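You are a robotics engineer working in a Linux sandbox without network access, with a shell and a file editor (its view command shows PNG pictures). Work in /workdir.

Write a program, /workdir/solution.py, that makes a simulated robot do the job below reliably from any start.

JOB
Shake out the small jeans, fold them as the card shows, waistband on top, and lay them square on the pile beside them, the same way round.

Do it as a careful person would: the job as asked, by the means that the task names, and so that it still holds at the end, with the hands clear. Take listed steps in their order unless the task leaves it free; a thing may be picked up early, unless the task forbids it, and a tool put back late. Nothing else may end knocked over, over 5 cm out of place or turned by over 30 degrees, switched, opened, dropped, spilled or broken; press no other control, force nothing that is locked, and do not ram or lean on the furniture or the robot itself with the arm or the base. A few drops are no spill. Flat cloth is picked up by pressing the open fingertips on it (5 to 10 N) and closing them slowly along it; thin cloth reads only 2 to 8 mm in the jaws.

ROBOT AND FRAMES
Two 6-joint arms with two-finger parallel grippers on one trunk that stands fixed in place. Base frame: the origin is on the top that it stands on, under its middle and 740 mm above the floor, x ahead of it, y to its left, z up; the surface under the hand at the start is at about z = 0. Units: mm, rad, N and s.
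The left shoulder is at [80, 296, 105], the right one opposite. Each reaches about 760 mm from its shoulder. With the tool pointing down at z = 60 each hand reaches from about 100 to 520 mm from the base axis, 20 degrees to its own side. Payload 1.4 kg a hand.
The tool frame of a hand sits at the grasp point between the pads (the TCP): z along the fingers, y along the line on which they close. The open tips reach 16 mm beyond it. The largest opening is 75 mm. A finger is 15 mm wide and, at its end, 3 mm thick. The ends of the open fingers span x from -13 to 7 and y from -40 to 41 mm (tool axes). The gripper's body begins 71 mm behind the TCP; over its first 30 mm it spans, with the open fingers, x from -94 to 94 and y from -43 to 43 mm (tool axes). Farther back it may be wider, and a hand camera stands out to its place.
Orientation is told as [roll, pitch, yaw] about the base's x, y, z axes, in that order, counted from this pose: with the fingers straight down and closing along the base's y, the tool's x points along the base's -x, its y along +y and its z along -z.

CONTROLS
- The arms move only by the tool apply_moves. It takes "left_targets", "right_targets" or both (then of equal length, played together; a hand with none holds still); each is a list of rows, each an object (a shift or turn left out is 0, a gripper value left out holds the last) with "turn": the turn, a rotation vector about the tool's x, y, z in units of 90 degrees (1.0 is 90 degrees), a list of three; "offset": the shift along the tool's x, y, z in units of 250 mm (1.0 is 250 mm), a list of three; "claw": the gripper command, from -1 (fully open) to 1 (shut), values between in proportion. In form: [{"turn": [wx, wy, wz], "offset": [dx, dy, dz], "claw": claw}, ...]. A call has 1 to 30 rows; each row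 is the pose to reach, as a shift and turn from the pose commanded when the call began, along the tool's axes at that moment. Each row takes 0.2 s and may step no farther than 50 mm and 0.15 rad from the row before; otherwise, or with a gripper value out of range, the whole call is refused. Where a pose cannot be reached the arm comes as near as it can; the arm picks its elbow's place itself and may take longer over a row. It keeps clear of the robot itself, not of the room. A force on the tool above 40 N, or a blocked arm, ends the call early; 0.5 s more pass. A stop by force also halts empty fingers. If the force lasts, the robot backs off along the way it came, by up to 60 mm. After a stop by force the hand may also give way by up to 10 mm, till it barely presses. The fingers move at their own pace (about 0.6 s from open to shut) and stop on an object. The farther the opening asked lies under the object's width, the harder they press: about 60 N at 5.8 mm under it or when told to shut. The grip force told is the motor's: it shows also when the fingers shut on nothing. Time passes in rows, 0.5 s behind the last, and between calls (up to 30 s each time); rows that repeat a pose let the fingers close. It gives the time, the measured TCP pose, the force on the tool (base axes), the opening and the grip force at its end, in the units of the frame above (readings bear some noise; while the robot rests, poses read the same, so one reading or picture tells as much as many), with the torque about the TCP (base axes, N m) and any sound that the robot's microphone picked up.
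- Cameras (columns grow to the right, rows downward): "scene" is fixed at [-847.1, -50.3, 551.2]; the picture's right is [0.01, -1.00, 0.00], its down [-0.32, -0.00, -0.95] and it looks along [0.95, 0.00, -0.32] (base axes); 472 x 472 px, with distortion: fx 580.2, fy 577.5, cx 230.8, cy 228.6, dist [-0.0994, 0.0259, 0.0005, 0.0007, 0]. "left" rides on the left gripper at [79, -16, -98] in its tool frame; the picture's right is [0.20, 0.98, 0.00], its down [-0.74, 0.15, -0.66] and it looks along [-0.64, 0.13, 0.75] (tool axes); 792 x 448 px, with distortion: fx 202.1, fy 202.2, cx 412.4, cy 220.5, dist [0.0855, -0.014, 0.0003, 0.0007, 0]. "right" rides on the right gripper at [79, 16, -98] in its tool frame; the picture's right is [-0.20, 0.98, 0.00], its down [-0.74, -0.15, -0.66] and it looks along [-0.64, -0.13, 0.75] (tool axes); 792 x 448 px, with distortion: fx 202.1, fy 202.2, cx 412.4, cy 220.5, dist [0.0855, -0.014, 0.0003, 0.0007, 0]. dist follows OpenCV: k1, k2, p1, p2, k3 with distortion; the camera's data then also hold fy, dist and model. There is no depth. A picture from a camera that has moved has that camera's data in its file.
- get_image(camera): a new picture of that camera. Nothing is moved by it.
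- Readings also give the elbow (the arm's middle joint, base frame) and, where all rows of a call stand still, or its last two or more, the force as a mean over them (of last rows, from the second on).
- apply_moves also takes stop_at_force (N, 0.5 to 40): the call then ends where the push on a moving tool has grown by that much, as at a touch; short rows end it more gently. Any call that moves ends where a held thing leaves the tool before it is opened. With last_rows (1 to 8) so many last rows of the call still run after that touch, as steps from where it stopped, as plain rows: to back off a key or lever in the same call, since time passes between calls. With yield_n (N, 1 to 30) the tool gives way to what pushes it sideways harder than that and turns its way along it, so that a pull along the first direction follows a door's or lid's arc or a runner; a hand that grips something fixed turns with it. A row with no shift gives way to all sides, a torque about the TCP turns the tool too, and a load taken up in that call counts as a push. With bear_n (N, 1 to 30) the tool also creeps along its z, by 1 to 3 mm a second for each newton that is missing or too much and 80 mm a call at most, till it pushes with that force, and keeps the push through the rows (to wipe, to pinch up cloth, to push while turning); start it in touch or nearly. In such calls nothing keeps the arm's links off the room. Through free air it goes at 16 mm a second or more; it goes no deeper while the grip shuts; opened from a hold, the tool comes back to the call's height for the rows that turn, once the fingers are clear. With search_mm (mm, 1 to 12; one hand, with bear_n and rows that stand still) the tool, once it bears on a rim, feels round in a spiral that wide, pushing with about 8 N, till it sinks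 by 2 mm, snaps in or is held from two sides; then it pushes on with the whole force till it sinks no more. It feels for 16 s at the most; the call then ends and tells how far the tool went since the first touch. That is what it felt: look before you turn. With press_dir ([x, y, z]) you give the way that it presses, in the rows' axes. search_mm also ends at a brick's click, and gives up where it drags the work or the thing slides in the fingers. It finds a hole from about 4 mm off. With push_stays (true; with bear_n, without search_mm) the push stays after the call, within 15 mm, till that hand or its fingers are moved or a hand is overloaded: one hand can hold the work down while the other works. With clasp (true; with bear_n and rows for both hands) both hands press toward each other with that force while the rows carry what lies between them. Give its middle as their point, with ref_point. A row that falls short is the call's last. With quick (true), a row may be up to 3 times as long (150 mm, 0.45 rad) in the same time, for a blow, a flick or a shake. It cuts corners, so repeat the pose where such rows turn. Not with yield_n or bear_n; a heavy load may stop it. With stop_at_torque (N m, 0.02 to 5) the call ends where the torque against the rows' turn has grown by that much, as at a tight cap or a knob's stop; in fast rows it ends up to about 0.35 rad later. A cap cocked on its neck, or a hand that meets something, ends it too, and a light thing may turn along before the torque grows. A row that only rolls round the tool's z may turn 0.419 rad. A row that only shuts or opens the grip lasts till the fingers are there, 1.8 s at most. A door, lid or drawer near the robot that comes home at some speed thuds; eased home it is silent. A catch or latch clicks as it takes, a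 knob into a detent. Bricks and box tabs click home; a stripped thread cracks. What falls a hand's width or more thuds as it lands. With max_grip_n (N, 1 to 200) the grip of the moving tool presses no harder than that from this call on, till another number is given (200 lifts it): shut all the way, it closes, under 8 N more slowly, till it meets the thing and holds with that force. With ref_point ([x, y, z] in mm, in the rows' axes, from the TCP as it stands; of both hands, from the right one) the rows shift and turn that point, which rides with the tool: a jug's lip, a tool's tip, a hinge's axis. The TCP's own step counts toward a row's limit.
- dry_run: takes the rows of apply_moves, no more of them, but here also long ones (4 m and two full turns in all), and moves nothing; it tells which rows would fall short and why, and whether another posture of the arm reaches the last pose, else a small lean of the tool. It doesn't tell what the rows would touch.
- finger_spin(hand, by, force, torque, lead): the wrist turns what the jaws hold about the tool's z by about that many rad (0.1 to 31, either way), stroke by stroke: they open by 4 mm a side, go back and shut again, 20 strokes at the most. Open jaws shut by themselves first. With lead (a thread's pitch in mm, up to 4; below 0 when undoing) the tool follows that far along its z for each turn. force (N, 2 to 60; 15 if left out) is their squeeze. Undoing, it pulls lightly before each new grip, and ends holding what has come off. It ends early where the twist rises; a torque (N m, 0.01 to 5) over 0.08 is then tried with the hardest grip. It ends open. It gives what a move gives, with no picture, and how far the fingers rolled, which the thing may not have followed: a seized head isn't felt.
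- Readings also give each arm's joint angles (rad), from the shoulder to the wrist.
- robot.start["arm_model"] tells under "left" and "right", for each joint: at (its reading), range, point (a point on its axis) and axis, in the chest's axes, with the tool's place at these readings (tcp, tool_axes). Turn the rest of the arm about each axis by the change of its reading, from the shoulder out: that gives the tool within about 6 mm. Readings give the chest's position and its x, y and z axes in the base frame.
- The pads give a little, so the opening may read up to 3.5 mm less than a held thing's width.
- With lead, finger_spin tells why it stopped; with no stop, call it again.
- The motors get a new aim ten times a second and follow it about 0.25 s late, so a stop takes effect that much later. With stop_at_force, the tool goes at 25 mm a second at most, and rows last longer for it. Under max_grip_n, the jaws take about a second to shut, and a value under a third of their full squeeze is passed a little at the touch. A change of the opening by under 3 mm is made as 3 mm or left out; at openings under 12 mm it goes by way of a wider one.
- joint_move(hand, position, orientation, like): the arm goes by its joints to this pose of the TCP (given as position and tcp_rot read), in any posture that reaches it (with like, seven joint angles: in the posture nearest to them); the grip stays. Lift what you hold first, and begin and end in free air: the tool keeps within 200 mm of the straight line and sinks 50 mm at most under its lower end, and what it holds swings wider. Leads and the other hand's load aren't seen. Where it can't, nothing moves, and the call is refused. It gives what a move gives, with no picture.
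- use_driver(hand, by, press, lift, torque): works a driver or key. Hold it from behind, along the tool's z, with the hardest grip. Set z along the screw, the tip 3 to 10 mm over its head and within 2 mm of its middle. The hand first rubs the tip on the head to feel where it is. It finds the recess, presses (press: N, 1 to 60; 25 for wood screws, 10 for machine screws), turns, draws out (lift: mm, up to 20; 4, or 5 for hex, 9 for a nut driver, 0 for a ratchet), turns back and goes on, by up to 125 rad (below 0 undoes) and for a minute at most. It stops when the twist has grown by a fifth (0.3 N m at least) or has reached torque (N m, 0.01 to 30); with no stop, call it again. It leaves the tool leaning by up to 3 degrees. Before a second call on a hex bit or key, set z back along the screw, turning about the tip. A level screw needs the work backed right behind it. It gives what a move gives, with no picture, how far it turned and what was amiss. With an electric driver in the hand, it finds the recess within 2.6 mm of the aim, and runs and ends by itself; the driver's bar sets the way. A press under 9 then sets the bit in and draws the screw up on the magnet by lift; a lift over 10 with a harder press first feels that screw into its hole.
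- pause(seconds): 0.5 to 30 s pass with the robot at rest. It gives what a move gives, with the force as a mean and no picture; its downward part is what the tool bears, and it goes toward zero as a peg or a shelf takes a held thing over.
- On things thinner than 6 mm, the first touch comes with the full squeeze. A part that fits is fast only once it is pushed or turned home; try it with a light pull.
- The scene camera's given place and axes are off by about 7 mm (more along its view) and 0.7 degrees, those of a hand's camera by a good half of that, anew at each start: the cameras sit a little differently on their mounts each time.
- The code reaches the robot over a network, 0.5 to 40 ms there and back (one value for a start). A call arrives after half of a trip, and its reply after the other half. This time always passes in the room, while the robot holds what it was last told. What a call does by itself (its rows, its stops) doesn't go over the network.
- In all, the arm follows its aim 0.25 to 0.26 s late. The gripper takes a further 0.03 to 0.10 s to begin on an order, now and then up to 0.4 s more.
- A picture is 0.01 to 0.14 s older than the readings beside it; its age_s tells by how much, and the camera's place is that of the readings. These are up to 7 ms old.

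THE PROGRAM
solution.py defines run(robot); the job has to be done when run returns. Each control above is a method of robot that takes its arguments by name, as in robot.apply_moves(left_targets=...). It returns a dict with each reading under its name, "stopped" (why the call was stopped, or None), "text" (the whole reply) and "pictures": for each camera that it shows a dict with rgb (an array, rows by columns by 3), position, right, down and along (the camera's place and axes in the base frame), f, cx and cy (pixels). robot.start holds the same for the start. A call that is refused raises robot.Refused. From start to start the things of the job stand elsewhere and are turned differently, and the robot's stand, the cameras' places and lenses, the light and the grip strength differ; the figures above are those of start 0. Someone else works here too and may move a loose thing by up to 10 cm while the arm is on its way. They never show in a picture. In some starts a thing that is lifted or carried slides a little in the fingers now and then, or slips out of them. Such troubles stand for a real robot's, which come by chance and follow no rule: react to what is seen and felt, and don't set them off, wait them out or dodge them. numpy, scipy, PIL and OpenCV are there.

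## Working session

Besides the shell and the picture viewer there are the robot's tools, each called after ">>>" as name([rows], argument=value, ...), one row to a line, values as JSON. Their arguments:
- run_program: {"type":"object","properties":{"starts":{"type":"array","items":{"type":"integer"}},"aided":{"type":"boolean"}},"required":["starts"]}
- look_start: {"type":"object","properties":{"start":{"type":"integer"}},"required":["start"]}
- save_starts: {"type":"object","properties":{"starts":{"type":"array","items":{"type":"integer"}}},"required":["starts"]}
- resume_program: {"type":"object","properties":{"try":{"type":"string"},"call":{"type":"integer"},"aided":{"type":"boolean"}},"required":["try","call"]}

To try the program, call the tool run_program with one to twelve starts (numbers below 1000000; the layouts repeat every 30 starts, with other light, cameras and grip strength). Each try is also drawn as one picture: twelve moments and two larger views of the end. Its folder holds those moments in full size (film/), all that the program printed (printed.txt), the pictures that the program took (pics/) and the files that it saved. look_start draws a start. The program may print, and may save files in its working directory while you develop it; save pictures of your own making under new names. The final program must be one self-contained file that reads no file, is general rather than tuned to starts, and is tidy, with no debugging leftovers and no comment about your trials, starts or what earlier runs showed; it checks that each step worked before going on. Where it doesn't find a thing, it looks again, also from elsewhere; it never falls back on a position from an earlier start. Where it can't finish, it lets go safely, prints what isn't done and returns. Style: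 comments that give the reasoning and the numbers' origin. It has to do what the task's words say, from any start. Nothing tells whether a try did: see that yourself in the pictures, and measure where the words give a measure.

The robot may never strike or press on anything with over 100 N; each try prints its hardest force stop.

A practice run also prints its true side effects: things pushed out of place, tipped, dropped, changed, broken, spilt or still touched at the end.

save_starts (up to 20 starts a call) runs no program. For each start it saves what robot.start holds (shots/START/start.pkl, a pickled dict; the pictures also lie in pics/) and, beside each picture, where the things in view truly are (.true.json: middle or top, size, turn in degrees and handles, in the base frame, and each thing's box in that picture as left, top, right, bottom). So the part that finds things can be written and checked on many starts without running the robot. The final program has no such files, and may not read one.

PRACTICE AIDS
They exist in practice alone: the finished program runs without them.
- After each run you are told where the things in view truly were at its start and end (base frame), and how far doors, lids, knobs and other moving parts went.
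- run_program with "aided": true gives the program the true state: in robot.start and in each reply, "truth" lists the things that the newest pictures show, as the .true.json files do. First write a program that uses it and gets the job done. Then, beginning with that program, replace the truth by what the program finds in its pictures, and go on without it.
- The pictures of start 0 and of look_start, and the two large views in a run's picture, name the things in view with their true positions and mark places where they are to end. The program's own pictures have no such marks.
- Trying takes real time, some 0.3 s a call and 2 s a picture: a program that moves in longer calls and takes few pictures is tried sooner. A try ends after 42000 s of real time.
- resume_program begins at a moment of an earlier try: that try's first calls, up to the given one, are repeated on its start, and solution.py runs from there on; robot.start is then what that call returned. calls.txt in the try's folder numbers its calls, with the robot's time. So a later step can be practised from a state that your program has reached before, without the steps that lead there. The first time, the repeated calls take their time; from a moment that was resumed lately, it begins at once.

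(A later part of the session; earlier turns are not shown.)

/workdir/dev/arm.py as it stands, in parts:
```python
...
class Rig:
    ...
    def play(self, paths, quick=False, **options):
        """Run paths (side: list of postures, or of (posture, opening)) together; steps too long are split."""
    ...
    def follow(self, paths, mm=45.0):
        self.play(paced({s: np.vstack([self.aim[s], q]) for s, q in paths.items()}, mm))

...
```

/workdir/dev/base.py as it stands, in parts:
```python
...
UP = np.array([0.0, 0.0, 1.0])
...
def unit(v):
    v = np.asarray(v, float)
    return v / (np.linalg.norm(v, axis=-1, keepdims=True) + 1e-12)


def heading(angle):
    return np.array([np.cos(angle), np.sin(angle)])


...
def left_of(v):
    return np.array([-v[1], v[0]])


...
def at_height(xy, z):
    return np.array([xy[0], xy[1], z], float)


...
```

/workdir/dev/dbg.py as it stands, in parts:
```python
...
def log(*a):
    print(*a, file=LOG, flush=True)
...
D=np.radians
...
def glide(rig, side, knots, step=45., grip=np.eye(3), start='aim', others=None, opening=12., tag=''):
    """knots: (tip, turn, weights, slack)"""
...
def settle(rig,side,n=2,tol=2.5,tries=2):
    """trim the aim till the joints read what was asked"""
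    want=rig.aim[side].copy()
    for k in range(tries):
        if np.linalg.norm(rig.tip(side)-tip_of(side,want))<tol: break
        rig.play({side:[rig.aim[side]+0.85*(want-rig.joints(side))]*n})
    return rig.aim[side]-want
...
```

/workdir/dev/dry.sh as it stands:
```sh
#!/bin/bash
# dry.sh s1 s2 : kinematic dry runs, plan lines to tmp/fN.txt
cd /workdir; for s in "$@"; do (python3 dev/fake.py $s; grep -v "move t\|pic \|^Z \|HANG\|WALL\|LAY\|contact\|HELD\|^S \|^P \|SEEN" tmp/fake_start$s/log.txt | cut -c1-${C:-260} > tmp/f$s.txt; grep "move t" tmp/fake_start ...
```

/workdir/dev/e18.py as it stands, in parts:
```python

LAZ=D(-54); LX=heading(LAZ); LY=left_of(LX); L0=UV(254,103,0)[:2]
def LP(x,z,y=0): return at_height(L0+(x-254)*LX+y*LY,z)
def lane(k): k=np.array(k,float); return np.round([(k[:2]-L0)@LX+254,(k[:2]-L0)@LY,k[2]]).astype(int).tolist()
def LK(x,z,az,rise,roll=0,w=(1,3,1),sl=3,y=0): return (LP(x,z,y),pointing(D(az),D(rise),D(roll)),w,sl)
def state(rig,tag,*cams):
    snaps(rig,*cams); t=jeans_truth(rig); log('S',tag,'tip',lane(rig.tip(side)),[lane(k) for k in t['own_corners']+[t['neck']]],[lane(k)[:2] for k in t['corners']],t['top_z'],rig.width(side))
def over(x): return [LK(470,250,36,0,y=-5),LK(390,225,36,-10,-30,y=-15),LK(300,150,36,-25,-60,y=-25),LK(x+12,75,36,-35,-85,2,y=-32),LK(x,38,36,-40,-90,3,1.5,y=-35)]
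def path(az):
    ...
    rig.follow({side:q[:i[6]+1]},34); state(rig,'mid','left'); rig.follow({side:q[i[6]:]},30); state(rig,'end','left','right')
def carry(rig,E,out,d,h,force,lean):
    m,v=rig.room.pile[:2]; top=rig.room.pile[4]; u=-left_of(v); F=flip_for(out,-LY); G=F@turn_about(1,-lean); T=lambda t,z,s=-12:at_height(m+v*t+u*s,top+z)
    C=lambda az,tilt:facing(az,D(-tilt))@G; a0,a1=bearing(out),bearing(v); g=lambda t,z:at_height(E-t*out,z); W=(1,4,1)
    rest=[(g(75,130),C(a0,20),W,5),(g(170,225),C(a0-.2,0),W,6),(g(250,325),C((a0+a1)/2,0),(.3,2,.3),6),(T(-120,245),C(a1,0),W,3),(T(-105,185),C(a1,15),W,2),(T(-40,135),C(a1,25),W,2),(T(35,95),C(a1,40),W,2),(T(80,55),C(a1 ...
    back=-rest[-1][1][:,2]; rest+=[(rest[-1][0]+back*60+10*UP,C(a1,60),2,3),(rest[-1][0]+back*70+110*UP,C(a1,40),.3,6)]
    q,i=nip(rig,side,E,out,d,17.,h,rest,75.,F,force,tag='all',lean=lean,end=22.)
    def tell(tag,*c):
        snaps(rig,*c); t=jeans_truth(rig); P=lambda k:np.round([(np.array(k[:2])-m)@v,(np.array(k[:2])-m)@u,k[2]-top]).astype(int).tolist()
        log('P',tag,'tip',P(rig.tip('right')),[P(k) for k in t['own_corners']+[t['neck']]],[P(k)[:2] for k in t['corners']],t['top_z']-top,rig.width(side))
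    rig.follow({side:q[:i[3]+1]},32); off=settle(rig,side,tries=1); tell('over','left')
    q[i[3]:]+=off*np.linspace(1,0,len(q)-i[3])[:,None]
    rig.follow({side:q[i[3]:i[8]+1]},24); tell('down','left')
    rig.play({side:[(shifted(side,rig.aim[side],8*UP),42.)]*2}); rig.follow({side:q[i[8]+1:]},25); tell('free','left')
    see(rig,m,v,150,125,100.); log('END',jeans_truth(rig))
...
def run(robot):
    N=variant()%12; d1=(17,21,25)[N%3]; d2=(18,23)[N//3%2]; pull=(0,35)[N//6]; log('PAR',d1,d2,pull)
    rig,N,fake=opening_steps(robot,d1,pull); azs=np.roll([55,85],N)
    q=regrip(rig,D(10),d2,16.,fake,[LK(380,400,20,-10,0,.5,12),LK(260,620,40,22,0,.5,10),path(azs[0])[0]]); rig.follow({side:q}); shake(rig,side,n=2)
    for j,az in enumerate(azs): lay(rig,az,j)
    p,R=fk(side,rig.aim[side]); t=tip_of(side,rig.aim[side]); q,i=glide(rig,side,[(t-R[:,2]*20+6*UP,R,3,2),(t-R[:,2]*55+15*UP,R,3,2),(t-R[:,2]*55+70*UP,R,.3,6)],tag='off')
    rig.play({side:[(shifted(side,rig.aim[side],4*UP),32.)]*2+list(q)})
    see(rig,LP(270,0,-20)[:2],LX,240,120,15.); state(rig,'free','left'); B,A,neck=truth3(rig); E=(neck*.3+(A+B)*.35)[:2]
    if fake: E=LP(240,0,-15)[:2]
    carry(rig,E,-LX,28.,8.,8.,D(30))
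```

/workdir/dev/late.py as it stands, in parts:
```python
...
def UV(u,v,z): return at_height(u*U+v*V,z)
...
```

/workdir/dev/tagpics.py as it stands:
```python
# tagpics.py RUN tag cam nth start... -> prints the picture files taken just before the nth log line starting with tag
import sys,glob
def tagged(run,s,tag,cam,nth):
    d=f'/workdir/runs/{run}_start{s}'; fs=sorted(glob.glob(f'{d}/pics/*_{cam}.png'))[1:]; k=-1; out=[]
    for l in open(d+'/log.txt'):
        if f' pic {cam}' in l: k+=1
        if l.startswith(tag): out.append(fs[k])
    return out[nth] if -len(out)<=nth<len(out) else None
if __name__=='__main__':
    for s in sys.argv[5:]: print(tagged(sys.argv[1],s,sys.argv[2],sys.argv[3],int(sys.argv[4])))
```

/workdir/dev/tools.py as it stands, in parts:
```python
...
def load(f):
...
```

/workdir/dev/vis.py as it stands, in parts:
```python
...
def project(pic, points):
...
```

View /workdir/tmp/a.png

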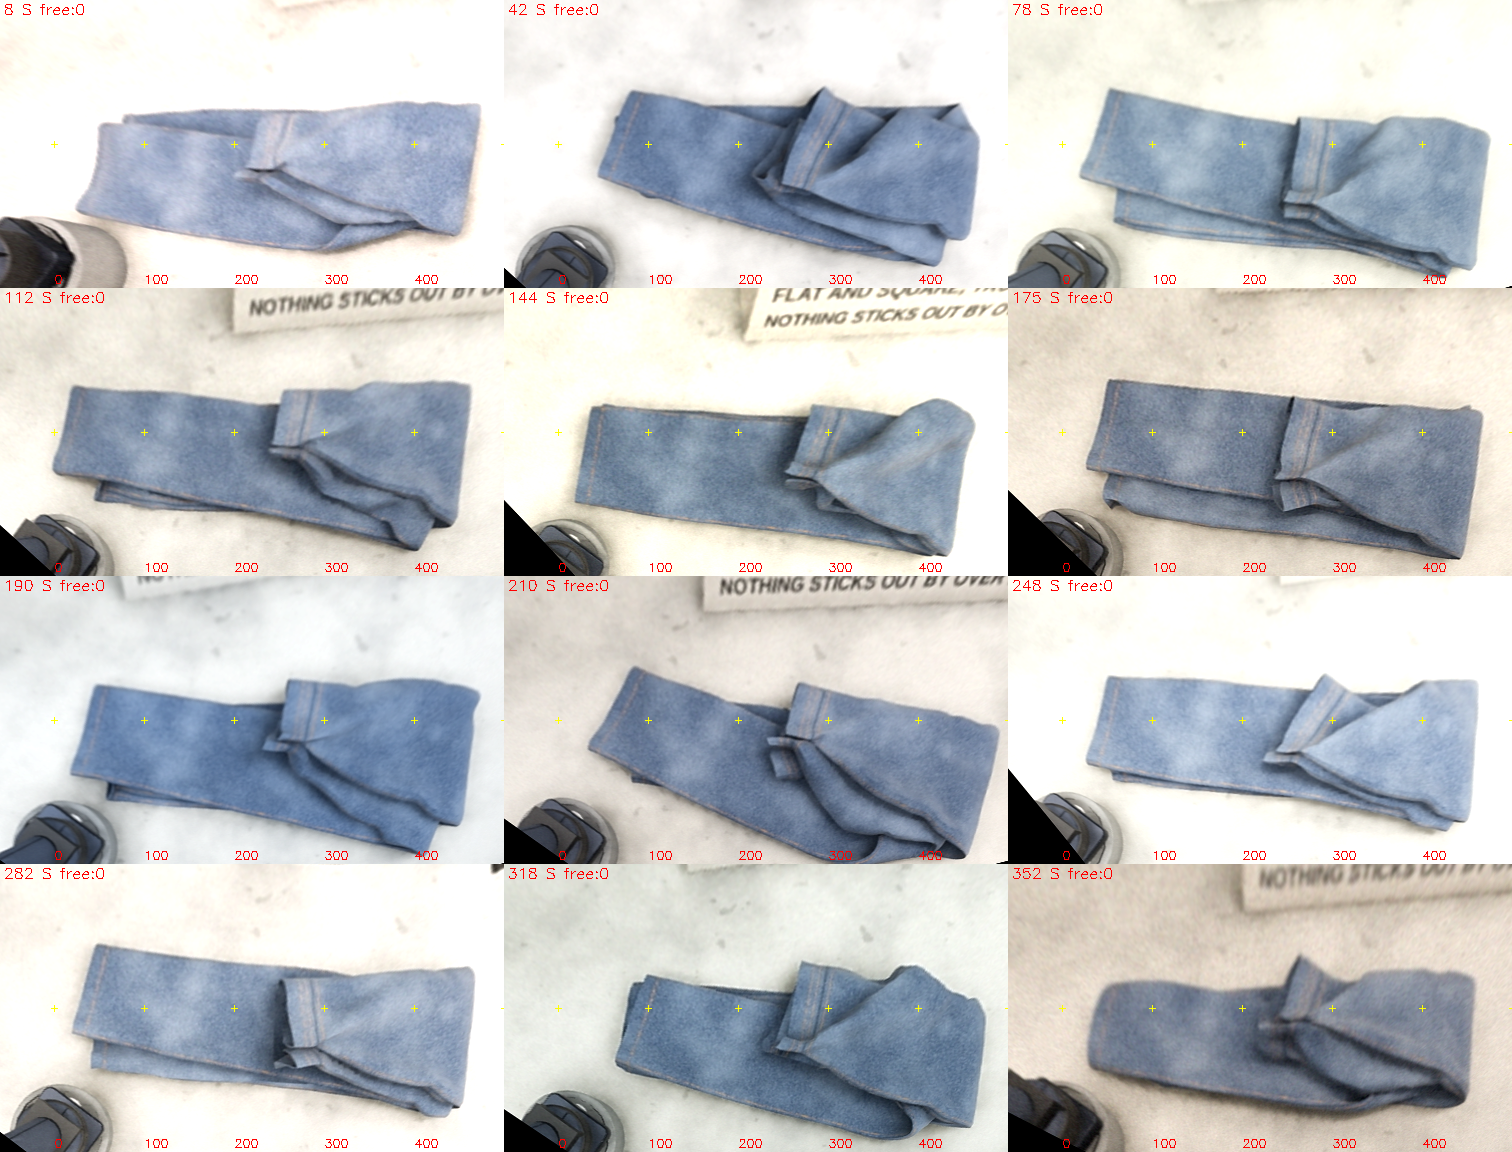

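```bash
cd /workdir && cat dev/upright.py; for s in 8 112 175 190 282; do echo == $s; grep -h "^S " runs/024_start$s/log.txt | sed 's/\], \[/][/g; s/, /,/g' | cut -c1-100; done; F=""; for s in 8 112 175 190; do F="$F $(python3 dev/tagpics.py 024 'S mid' left 1 $s) $(python3 dev/tagpics.py 024 'S end' left 1 $s) $(python3 dev/tagpics.py 024 'S free' left 0 $s)"; done; T=290,-200,60 WH=480,300 S=520 python3 dev/upright.py tmp/a.png 3 $F
```

```text
# upright.py out cols scale files: re-project hand pictures to an upright virtual camera looking at a target (env T=x,y,z ; F focal ; WH)
exec(open('/workdir/dev/tools.py').read())
out,cols=sys.argv[1],int(sys.argv[2]); T=np.array(list(map(float,os.environ.get('T','280,-200,330').split(',')))); W,H=map(int,os.environ.get('WH','300,620').split(',')); S=float(os.environ.get('S',.85)); ims=[]
for f in sys.argv[3:]:
    if not os.path.exists(f): ims.append(np.zeros((H,W,3),np.uint8)); continue
    p=load(f); n=unit((T-p['position'])*[1,1,0]); r=np.cross(n,UP)
    a,b=np.meshgrid((np.arange(W)-W/2)/S,(H/2-np.arange(H))/S); uv=project(p,T+a[...,None]*r+b[...,None]*UP).astype(np.float32)
    im=cv2.remap(p['rgb'][:,:,::-1],uv[...,0],uv[...,1],cv2.INTER_CUBIC)
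    for z in range(0,701,100): y=int(H/2-(z-T[2])*S); cv2.line(im,(0,y),(12,y),(0,255,255)); cv2.putText(im,str(z),(14,y+4),0,.35,(0,255,255))
    cv2.putText(im,f.split('/')[-3].replace('_start',':')+' '+f.split('/')[-1][:5],(50,14),0,.45,(0,0,255)); ims.append(im)
while len(ims)%cols: ims.append(ims[0]*0)
cv2.imwrite('/workdir/tmp/'+out+'.png',np.vstack([np.hstack(ims[i:i+cols]) for i in range(0,len(ims),cols)]))
== 8
S hang55 tip [-60,18,641] [[-98,86,18][-94,-38,8][-71,6,642][-69,-1,642][-30,90,626]] [[-121,50][-91
S mid tip [511,2,244] [[16,-43,11][64,-70,10][511,3,255][509,-2,258][498,83,206]] [[16,-43][470,-74]
S end tip [243,-32,44] [[16,-43,11][63,-69,10][237,-36,43][235,-41,46][255,4,13]] [[16,-43][448,-109
S hang85 tip [-61,22,636] [[-66,28,12][-42,-68,8][-71,14,636][-65,8,637][-62,103,615]] [[-93,-36][-3
S mid tip [517,2,245] [[27,-80,8][64,-66,5][516,4,255][513,0,260][491,81,213]] [[27,-80][485,-57][51
S end tip [244,-32,43] [[27,-80,8][64,-66,5][237,-34,41][236,-41,44][253,-2,12]] [[27,-80][452,-99][
S free tip [507,-69,327] [[27,-80,8][64,-66,5][239,-39,46][231,-48,37][254,-3,12]] [[27,-80][449,-10
== 112
S hang85 tip [-56,17,650] [[-31,4,14][-96,-47,30][-71,27,647][-67,22,637][8,44,627]] [[-103,18][-88,
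S mid tip [518,1,244] [[64,-61,8][145,-38,14][517,8,250][515,-1,245][569,76,201]] [[64,-61][504,-103
S end tip [245,-33,43] [[64,-61,9][145,-36,14][238,-24,35][246,-32,40][267,41,16]] [[64,-61][476,-11
S hang55 tip [-56,14,650] [[-30,0,13][7,-42,30][-72,24,646][-70,18,638][-72,113,617]] [[-89,-5][19,-
S mid tip [511,3,242] [[9,-39,8][57,-57,19][510,10,246][508,2,244][517,94,199]] [[9,-39][509,-17][52
S end tip [243,-34,43] [[9,-39,8][57,-57,19][238,-25,35][244,-31,40][263,12,13]] [[6,-35][438,-101][
S free tip [160,-91,379] [[9,-39,8][57,-57,19][239,-18,40][242,-29,38][263,12,13]] [[6,-35][407,-125
== 175
S hang85 tip [-58,20,638] [[-13,20,9][-62,-61,24][-56,13,639][-47,4,629][8,45,633]] [[-93,-35][-52,-
S mid tip [517,1,246] [[24,-42,13][68,-67,15][516,-3,259][512,-16,257][580,52,211]] [[24,-42][465,-9
S end tip [244,-33,44] [[24,-42,12][68,-67,15][232,-38,47][241,-49,54][253,36,12]] [[24,-42][441,-14
S hang55 tip [-58,21,638] [[-8,32,8][-21,-43,20][-60,10,639][-57,-1,629][11,38,632]] [[-79,3][-19,-5
S mid tip [515,2,247] [[31,-44,15][58,-85,17][514,-2,261][510,-16,259][576,53,211]] [[57,-86][580,30
S end tip [242,-33,42] [[31,-44,15][58,-85,16][231,-37,46][239,-49,53][251,28,11]] [[52,-80][437,-13
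S free tip [161,-49,363] [[31,-44,15][58,-85,16][234,-57,40][240,-87,39][250,27,13]] [[52,-80][443,-
== 190
S hang55 tip [-60,20,638] [[-29,5,5][-120,-29,15][-67,12,634][-69,6,636][8,62,620]] [[-131,-5][-119,
S mid tip [518,1,247] [[32,55,15][58,-80,15][517,-5,256][513,-6,261][587,47,200]] [[49,-92][587,23][
S end tip [244,-30,43] [[32,55,15][58,-80,15][235,-33,46][234,-37,46][272,17,13]] [[49,-92][434,-134
S hang85 tip [-61,19,638] [[-61,16,3][-74,-54,13][-66,18,632][-63,13,634][-26,99,614]] [[-104,7][-69
S mid tip [515,0,245] [[18,-59,12][66,-75,14][514,-4,254][511,-6,259][557,71,201]] [[18,-59][455,-92
S end tip [243,-30,44] [[18,-60,11][66,-75,14][233,-32,46][232,-37,46][258,16,11]] [[18,-60][410,-14
S free tip [122,-31,333] [[18,-60,11][66,-75,14][236,-30,53][225,-32,35][258,16,11]] [[18,-60][410,-
== 282
S hang85 tip [-59,20,637] [[-33,9,5][-56,-63,20][-66,13,635][-55,4,631][-1,16,609]] [[-102,-7][-43,-
S mid tip [515,2,244] [[18,-54,13][50,-79,16][515,1,252][512,-11,257][578,48,205]] [[18,-54][579,27]
S end tip [243,-32,43] [[17,-53,13][50,-79,16][239,-35,41][239,-47,50][249,22,16]] [[17,-53][446,-10
S hang55 tip [-57,21,638] [[4,14,12][22,-30,20][-67,12,634][-60,-1,630][-121,22,574]] [[-120,31][-31
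S mid tip [514,4,246] [[24,-33,17][47,-66,15][515,5,252][512,-9,258][526,91,223]] [[47,-71][515,-20]
S end tip [242,-33,42] [[24,-33,16][47,-66,15][238,-34,39][239,-47,49][246,6,13]] [[46,-72][443,-107
S free tip [89,-40,309] [[24,-33,16][47,-66,15][246,-50,51][245,-72,58][246,6,13]] [[46,-72][437,-11
```

View /workdir/tmp/a.png

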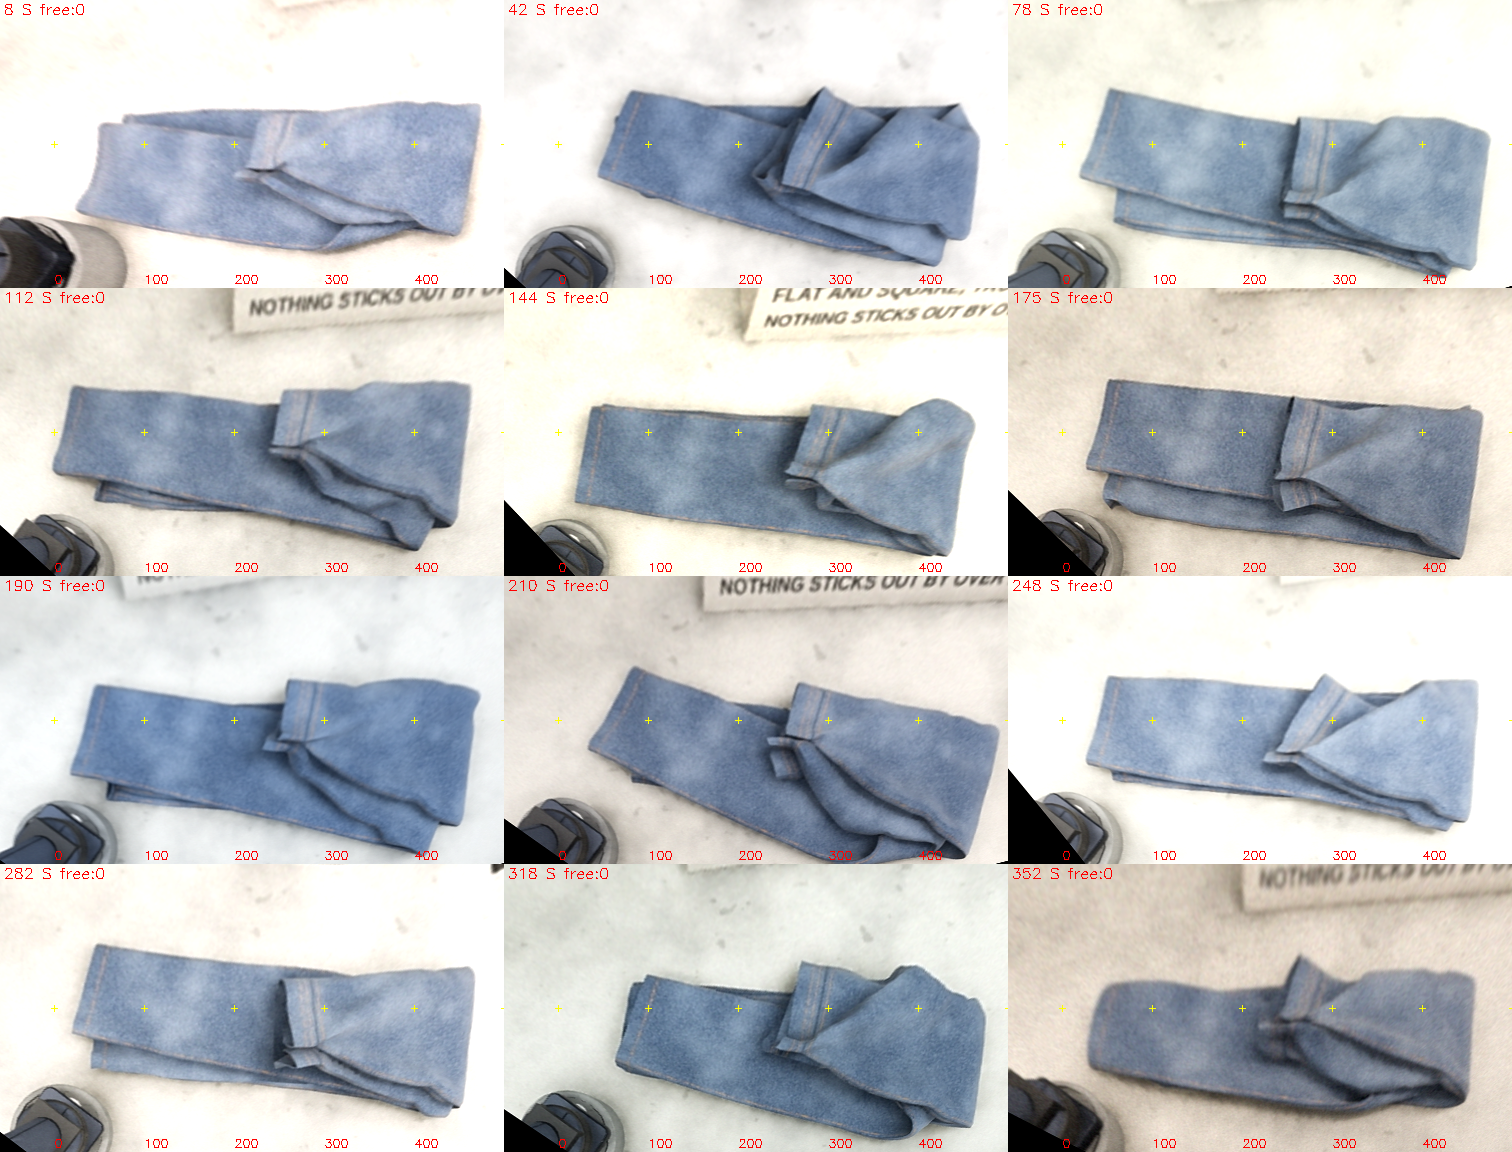

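```bash
cd /workdir && cat > dev/zoom.py <<'E'
# zoom.py RUN "TAG:nth:cam:x/y/z,..." starts : upright virtual camera aimed at a lane point (or 'tip'); env WH, S (px/mm), K, O
exec(open('/workdir/dev/tools.py').read())
from tagpics import tagged
run,specs=sys.argv[1],sys.argv[2].split(','); W,H=map(int,os.environ.get('WH','400,280').split(',')); S=float(os.environ.get('S',1.1)); ims=[]
X=heading(np.radians(-54)); L0=np.array([254+103,103-254])/2**.5
for s,spec in [(s,p) for s in sys.argv[3:] for p in specs]:
    tag,nth,cam,t=spec.split(':'); f=tagged(run,s,tag,cam,int(nth))
    if f is None: ims.append(np.zeros((H,W,3),np.uint8)); continue
    p=load(f); x,y,z=map(float,t.split('/')); T=at_height(L0+(x-254)*X+y*left_of(X),z)
    n=unit(T-p['position']); r=unit(np.cross(n,UP)); u=np.cross(r,n)
    a,b=np.meshgrid((np.arange(W)-W/2)/S,(H/2-np.arange(H))/S); uv=project(p,T+a[...,None]*r+b[...,None]*u).astype(np.float32)
    im=cv2.convertScaleAbs(cv2.remap(p['rgb'][:,:,::-1],uv[...,0],uv[...,1],cv2.INTER_CUBIC),alpha=float(os.environ.get('G',1.3)))
    cv2.putText(im,s+' '+tag+':'+nth,(3,14),0,.45,(0,0,255)); ims.append(im)
k=int(os.environ.get('K',len(specs)))
while len(ims)%k: ims.append(ims[0]*0)
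cv2.imwrite('/workdir/tmp/'+os.environ.get('O','a')+'.png',np.vstack([np.hstack(ims[i:i+k]) for i in range(0,len(ims),k)]))
E
python3 dev/zoom.py 024 "S mid:1:left:470/30/130,S end:1:left:330/0/40,S free:0:left:330/0/30" 8 112 175
```

```text
(no output)
```

View /workdir/tmp/a.png

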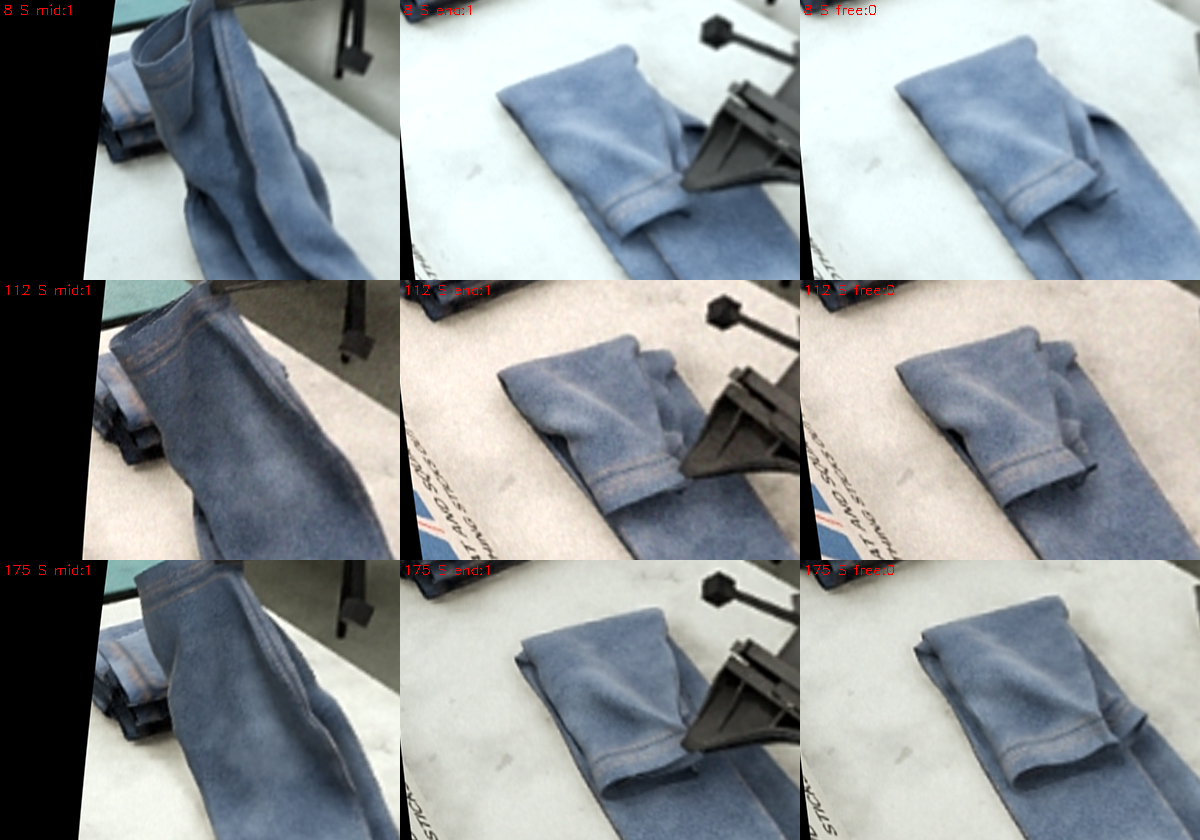

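```bash
cd /workdir && grep -h -B2 "reach" runs/024_start78/log.txt runs/024_start282/log.txt | grep -v File | cut -c1-420 | head -14; for s in 8 42 78 112 144 175 190 210 248 282 318 352; do echo $s $(grep -h "^SEEN [246]" runs/024_start$s/log.txt | sed 's/\], \[/][/g; s/, /,/g; s/SEEN//'); done; WH=200,200 S=1.6 K=6 python3 dev/zoom.py 024 "SEEN 3:0:right:430/25/10,SEEN 5:0:right:430/25/10,SEEN 6:0:right:430/25/10" 8 78 112 175 190 210 248 282
```

```text
  contact err [-0.2  6.2 -2.7] tilt 6.1 F [0.5 0.  6.8]
83 pic right {'top_z': 52, 'own_corners': [[91, 57, 13], [83, 2, 14], [196, -138, 37], [183, -147, 26]], 'neck': [277, -97, 26], 'open': 0.36}
84 move t 154.7 wall 1743 | tip [216, -129, 12] F [-0.8, 1.8, 7.4] w 27.8  right hand out of reach, approached as far as the arm can: row 6 (row 6: the arm would meet the robot's body; short by 4.0 mm and 0.07 rad)
  trouble a pose was out of reach
85 move t 155.9 wall 1781 | tip [222, -130, 15] F [-0.8, -0.2, 8.4] w 11.2  right hand out of reach, approached as far as the arm can: row 1 (row 1: the arm would meet the robot's body; short by 27.0 mm and 0.122 rad)
--
    raise Trouble(fault)
<run_path>.Trouble: a pose was out of reach
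--
    raise Trouble(fault)
<run_path>.Trouble: a pose was out of reach
--
  contact err [0.7 1.6 0.1] tilt 6.3 F [-0.1  1.9  7.5]
82 pic right {'top_z': 50, 'own_corners': [[90, 59, 17], [77, 21, 15], [208, -131, 25], [195, -135, 32]], 'neck': [252, -97, 13], 'open': 0.34}
8 2 [425,155,0] [[410,114,55][422,115,55][422,144,9][441,33,11]] 4 [405,170,0] [[410,141,8][422,142,9][424,159,9][446,52,15]] 6 [432,116,0] [[409,142,6][419,142,9][423,147,13][447,52,15]]
42 2 [456,119,0] [[442,84,54][453,87,56][427,82,2][460,35,2]] 4 [442,133,0] [[441,101,8][452,104,9][428,83,1][464,37,2]] 6 [461,86,0] [[438,108,4][448,107,5][426,81,1][462,37,3]]
78 2 [429,155,0] [[415,110,57][429,112,63][422,144,7][443,39,15]] 4 [416,167,0] [[414,138,9][429,140,17][422,156,3][448,59,20]] 6 [433,115,0] [[410,146,1][425,153,21][415,149,6][447,65,20]]
112 2 [438,163,0] [[418,110,55][430,115,52][431,151,7][446,40,10]] 4 [417,173,0] [[425,146,9][438,151,5][433,167,4][453,55,9]] 6 [444,118,0] [[423,148,7][434,150,4][426,152,8][452,52,9]]
144 2 [455,159,0] [[436,109,55][450,111,61][450,146,4][456,37,12]] 4 [435,168,0] [[445,140,11][460,143,18][451,158,2][463,54,15]] 6 [453,124,0] [[441,143,6][456,146,21][450,153,4][464,58,15]]
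175 2 [431,153,0] [[413,108,55][426,108,65][424,143,11][444,34,16]] 4 [428,167,0] [[418,130,6][430,133,16][424,156,15][450,49,11]] 6 [439,112,0] [[413,139,4][426,144,14][421,149,24][451,54,10]]
190 2 [431,119,0] [[418,82,55][426,85,53][427,109,10][443,0,13]] 4 [416,133,0] [[416,101,8][424,104,5][426,127,3][448,16,16]] 6 [442,77,0] [[414,108,5][422,111,16][426,117,13][448,18,16]]
210 2 [443,126,0] [[427,83,56][436,86,56][438,116,10][451,6,11]] 4 [420,135,0] [[430,110,8][438,114,9][438,129,2][454,20,14]] 6 [441,93,0] [[426,114,4][436,118,13][436,121,10][455,24,14]]
248 2 [413,108,0] [[405,80,54][419,81,63][412,105,12][443,1,15]] 4 [413,87,0] [[399,92,6][413,93,16][416,109,12][443,8,19]] 6 [432,68,0] [[397,101,3][409,105,17][414,109,15][443,13,17]]
282 2 [445,122,0] [[426,81,56][435,83,53][438,111,14][453,2,9]] 4 [422,131,0] [[429,100,7][437,102,5][439,118,10][455,8,10]] 6 [449,82,0] [[428,106,4][436,108,9][438,114,18][457,11,10]]
318 2 [456,88,0] [[444,47,55][455,49,62][428,50,2][459,-2,7]] 4 [439,104,0] [[443,67,10][453,70,18][429,51,1][465,7,9]] 6 [467,41,0] [[438,73,3][450,79,20][425,50,1][464,8,11]]
352 2 [432,86,0] [[427,52,54][437,55,63][421,66,2][448,-5,11]] 4 [418,101,0] [[418,64,10][429,69,19][420,65,1][450,-1,18]] 6 [449,38,0] [[415,69,9][426,76,16][419,63,1][448,-1,21]]
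```

View /workdir/tmp/a.png

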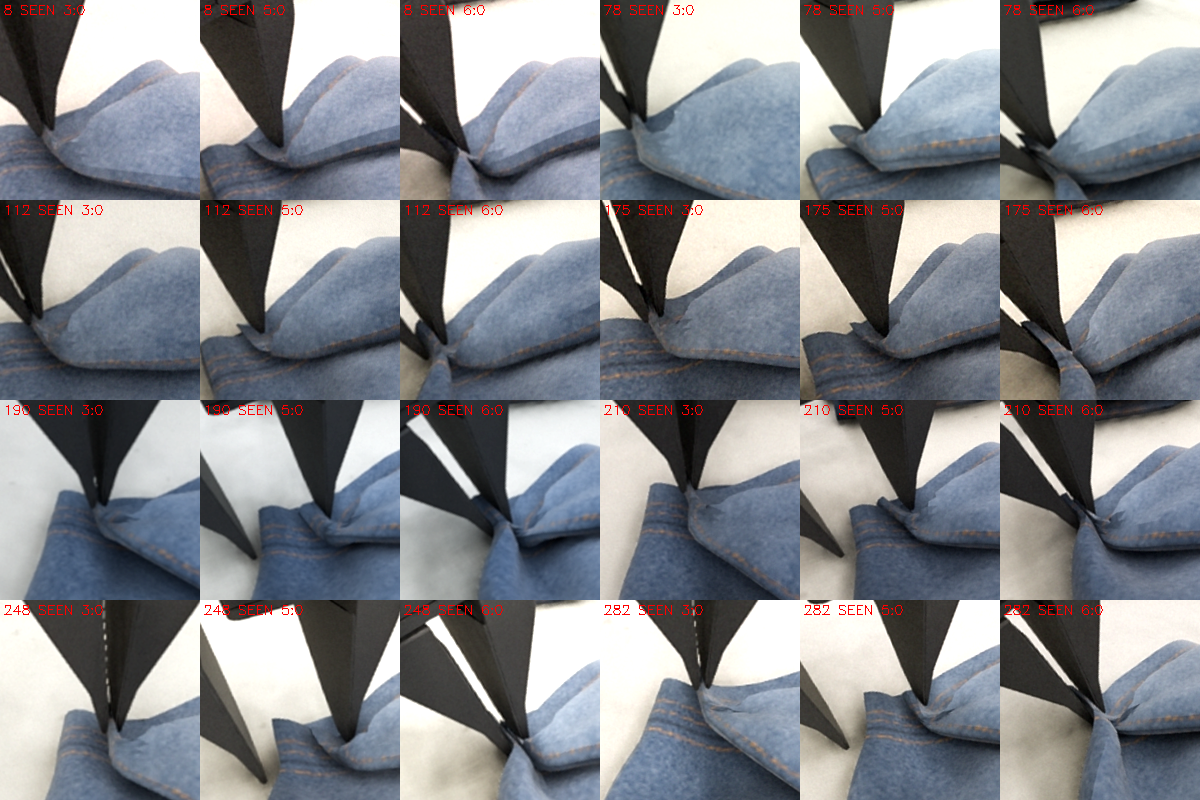

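```bash
cd /workdir && python3 - <<'E'
e=open('dev/e18.py').read().replace("L0=UV(254,103,0)[:2]","L0=UV(254,103,0)[:2]; Y0=15.").replace("return (LP(x,z,y),pointing","return (LP(x,z,y+Y0),pointing")
a=e.index("def over(x)"); b=e.index("def carry(")
e=e[:a]+'''OVER=[[(470,245,10,0,0),(390,215,25,0,-30),(300,150,45,-15,-60),(250,95,40,-25,-85),(245,60,5,-35,-90),(245,38,-35,-40,-90)],
 [(560,175,0,0,0),(480,185,10,0,-10),(390,150,25,-5,-45),(300,105,40,-20,-75),(240,75,35,-28,-90),(243,50,0,-35,-90),(245,38,-35,-40,-90)],
 [(560,175,0,0,0),(480,185,0,0,-10),(390,150,5,-5,-45),(300,105,10,-20,-75),(240,75,10,-28,-90),(243,50,-25,-35,-90),(245,38,-55,-40,-90)],
 [(470,225,20,0,0),(390,185,50,0,-35),(300,125,75,-10,-70),(235,85,65,-20,-90),(240,55,15,-33,-90),(245,38,-30,-40,-90)]]
def over(k): return [LK(x,z,36,rise,roll,(1,3,1) if z>70 else 3,3 if z>70 else 1.5,y) for x,z,y,rise,roll in OVER[k]]
def path(az):
    return [LK(-50,665,az+10,28),LK(50,615,az,20),LK(150,578,az-10,15),LK(260,500,(az+36)/2,10),LK(380,400,36,8),LK(480,305,36,5),LK(520,240,36,0)]
def lay(rig,az,k,again):
    Kn=path(az)+over(k)
    if again:
        Kn=[LK(300,170,36,-25,-60,.5,8),LK(370,300,36,0,-10,.5,8),LK(410,370,36,8)]+Kn[5:]; q,i=glide(rig,side,Kn,tag='again'); m=i[4]
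    else:
        q,i=glide(rig,side,Kn,tag='lay'); rig.play({side:[q[0]]*3}); rig.off=settle(rig,side,tries=1); state(rig,f'hang{az}','scene','left'); m=i[6]
    q=q+rig.off*np.linspace(.6 if again else 1,.15,len(q))[:,None]
    rig.follow({side:q[:m+1]},36); state(rig,'mid','left'); rig.follow({side:q[m:i[-3]+1]},32); state(rig,'land','left'); rig.follow({side:q[i[-3]:]},25); state(rig,f'end{k}','left','right')
'''+e[b:]
e=e.replace("d1=(17,21,25)[N%3]; d2=(18,23)[N//3%2]; pull=(0,35)[N//6]; log('PAR',d1,d2,pull)","d1=18; d2=(17,22,26)[N//4]; pull=35; log('PAR',d1,d2,pull)")
e=e.replace("azs=np.roll([55,85],N)","azs=[80]").replace("for j,az in enumerate(azs): lay(rig,az,j)","for j in range(3): lay(rig,80,(N+j)%4,j)").replace("E=LP(240,0,-15)","E=LP(240,0,25)").replace("carry(rig,E,-LX,28.,8.,8.,D(30))","E=E+LY*max(0,5-lane(at_height(E,0))[1]); carry(rig,E,-LX,28.,12.,9.,D(30))")
open('dev/e19.py','w').write(e)
E
bash dev/mk.sh base.py plan.py arm.py vis.py see.py view.py cal.py dbg.py late.py mid.py front.py e19.py && bash dev/dry.sh 8 352; cat tmp/f352.txt | grep "plan lay\|again\|move" | cut -c1-330 | tail -24
```

```text
 plan lay right 3.4 tip err [0, 0, 0, 0, 0, 0, 0] axes err [[11, 6, 12], [15, 11, 18], [6, 5, 3], [3, 15, 15], [1, 2, 3], [3, 5, 6], [1, 8, 7]]
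 plan lay right 5.0 tip err [0, 0, 0, 0, 0, 0, 0, 0, 0, 0, 0, 0, 0] axes err [[5, 0, 5], [1, 2, 2], [2, 1, 2], [1, 2, 2], [2, 2, 3], [5, 3, 6], [5, 9, 9], [7, 7, 6], [4, 2, 4], [5, 8, 7], [7, 8, 9], [2, 1, 2], [2, 3, 3]]
 plan again right 5.3 tip err [0, 0, 0, 0, 0, 0, 0, 0, 0, 0, 0] axes err [[0, 7, 7], [7, 8, 6], [5, 7, 5], [6, 5, 7], [6, 8, 10], [7, 7, 6], [4, 2, 4], [3, 3, 4], [5, 5, 6], [3, 2, 2], [2, 1, 2]]
 plan again right 6.1 tip err [0, 0, 0, 0, 0, 0, 0, 0, 0, 0, 0, 0] axes err [[0, 5, 5], [7, 8, 5], [5, 6, 4], [5, 3, 6], [4, 2, 4], [8, 6, 10], [9, 6, 8], [4, 3, 5], [5, 5, 5], [10, 6, 10], [4, 2, 5], [3, 1, 3]]
94 move t 149.0 wall 41 | tip [493, -457, 419] F [-0.6, 0.0, -0.7] w 14.0 
```

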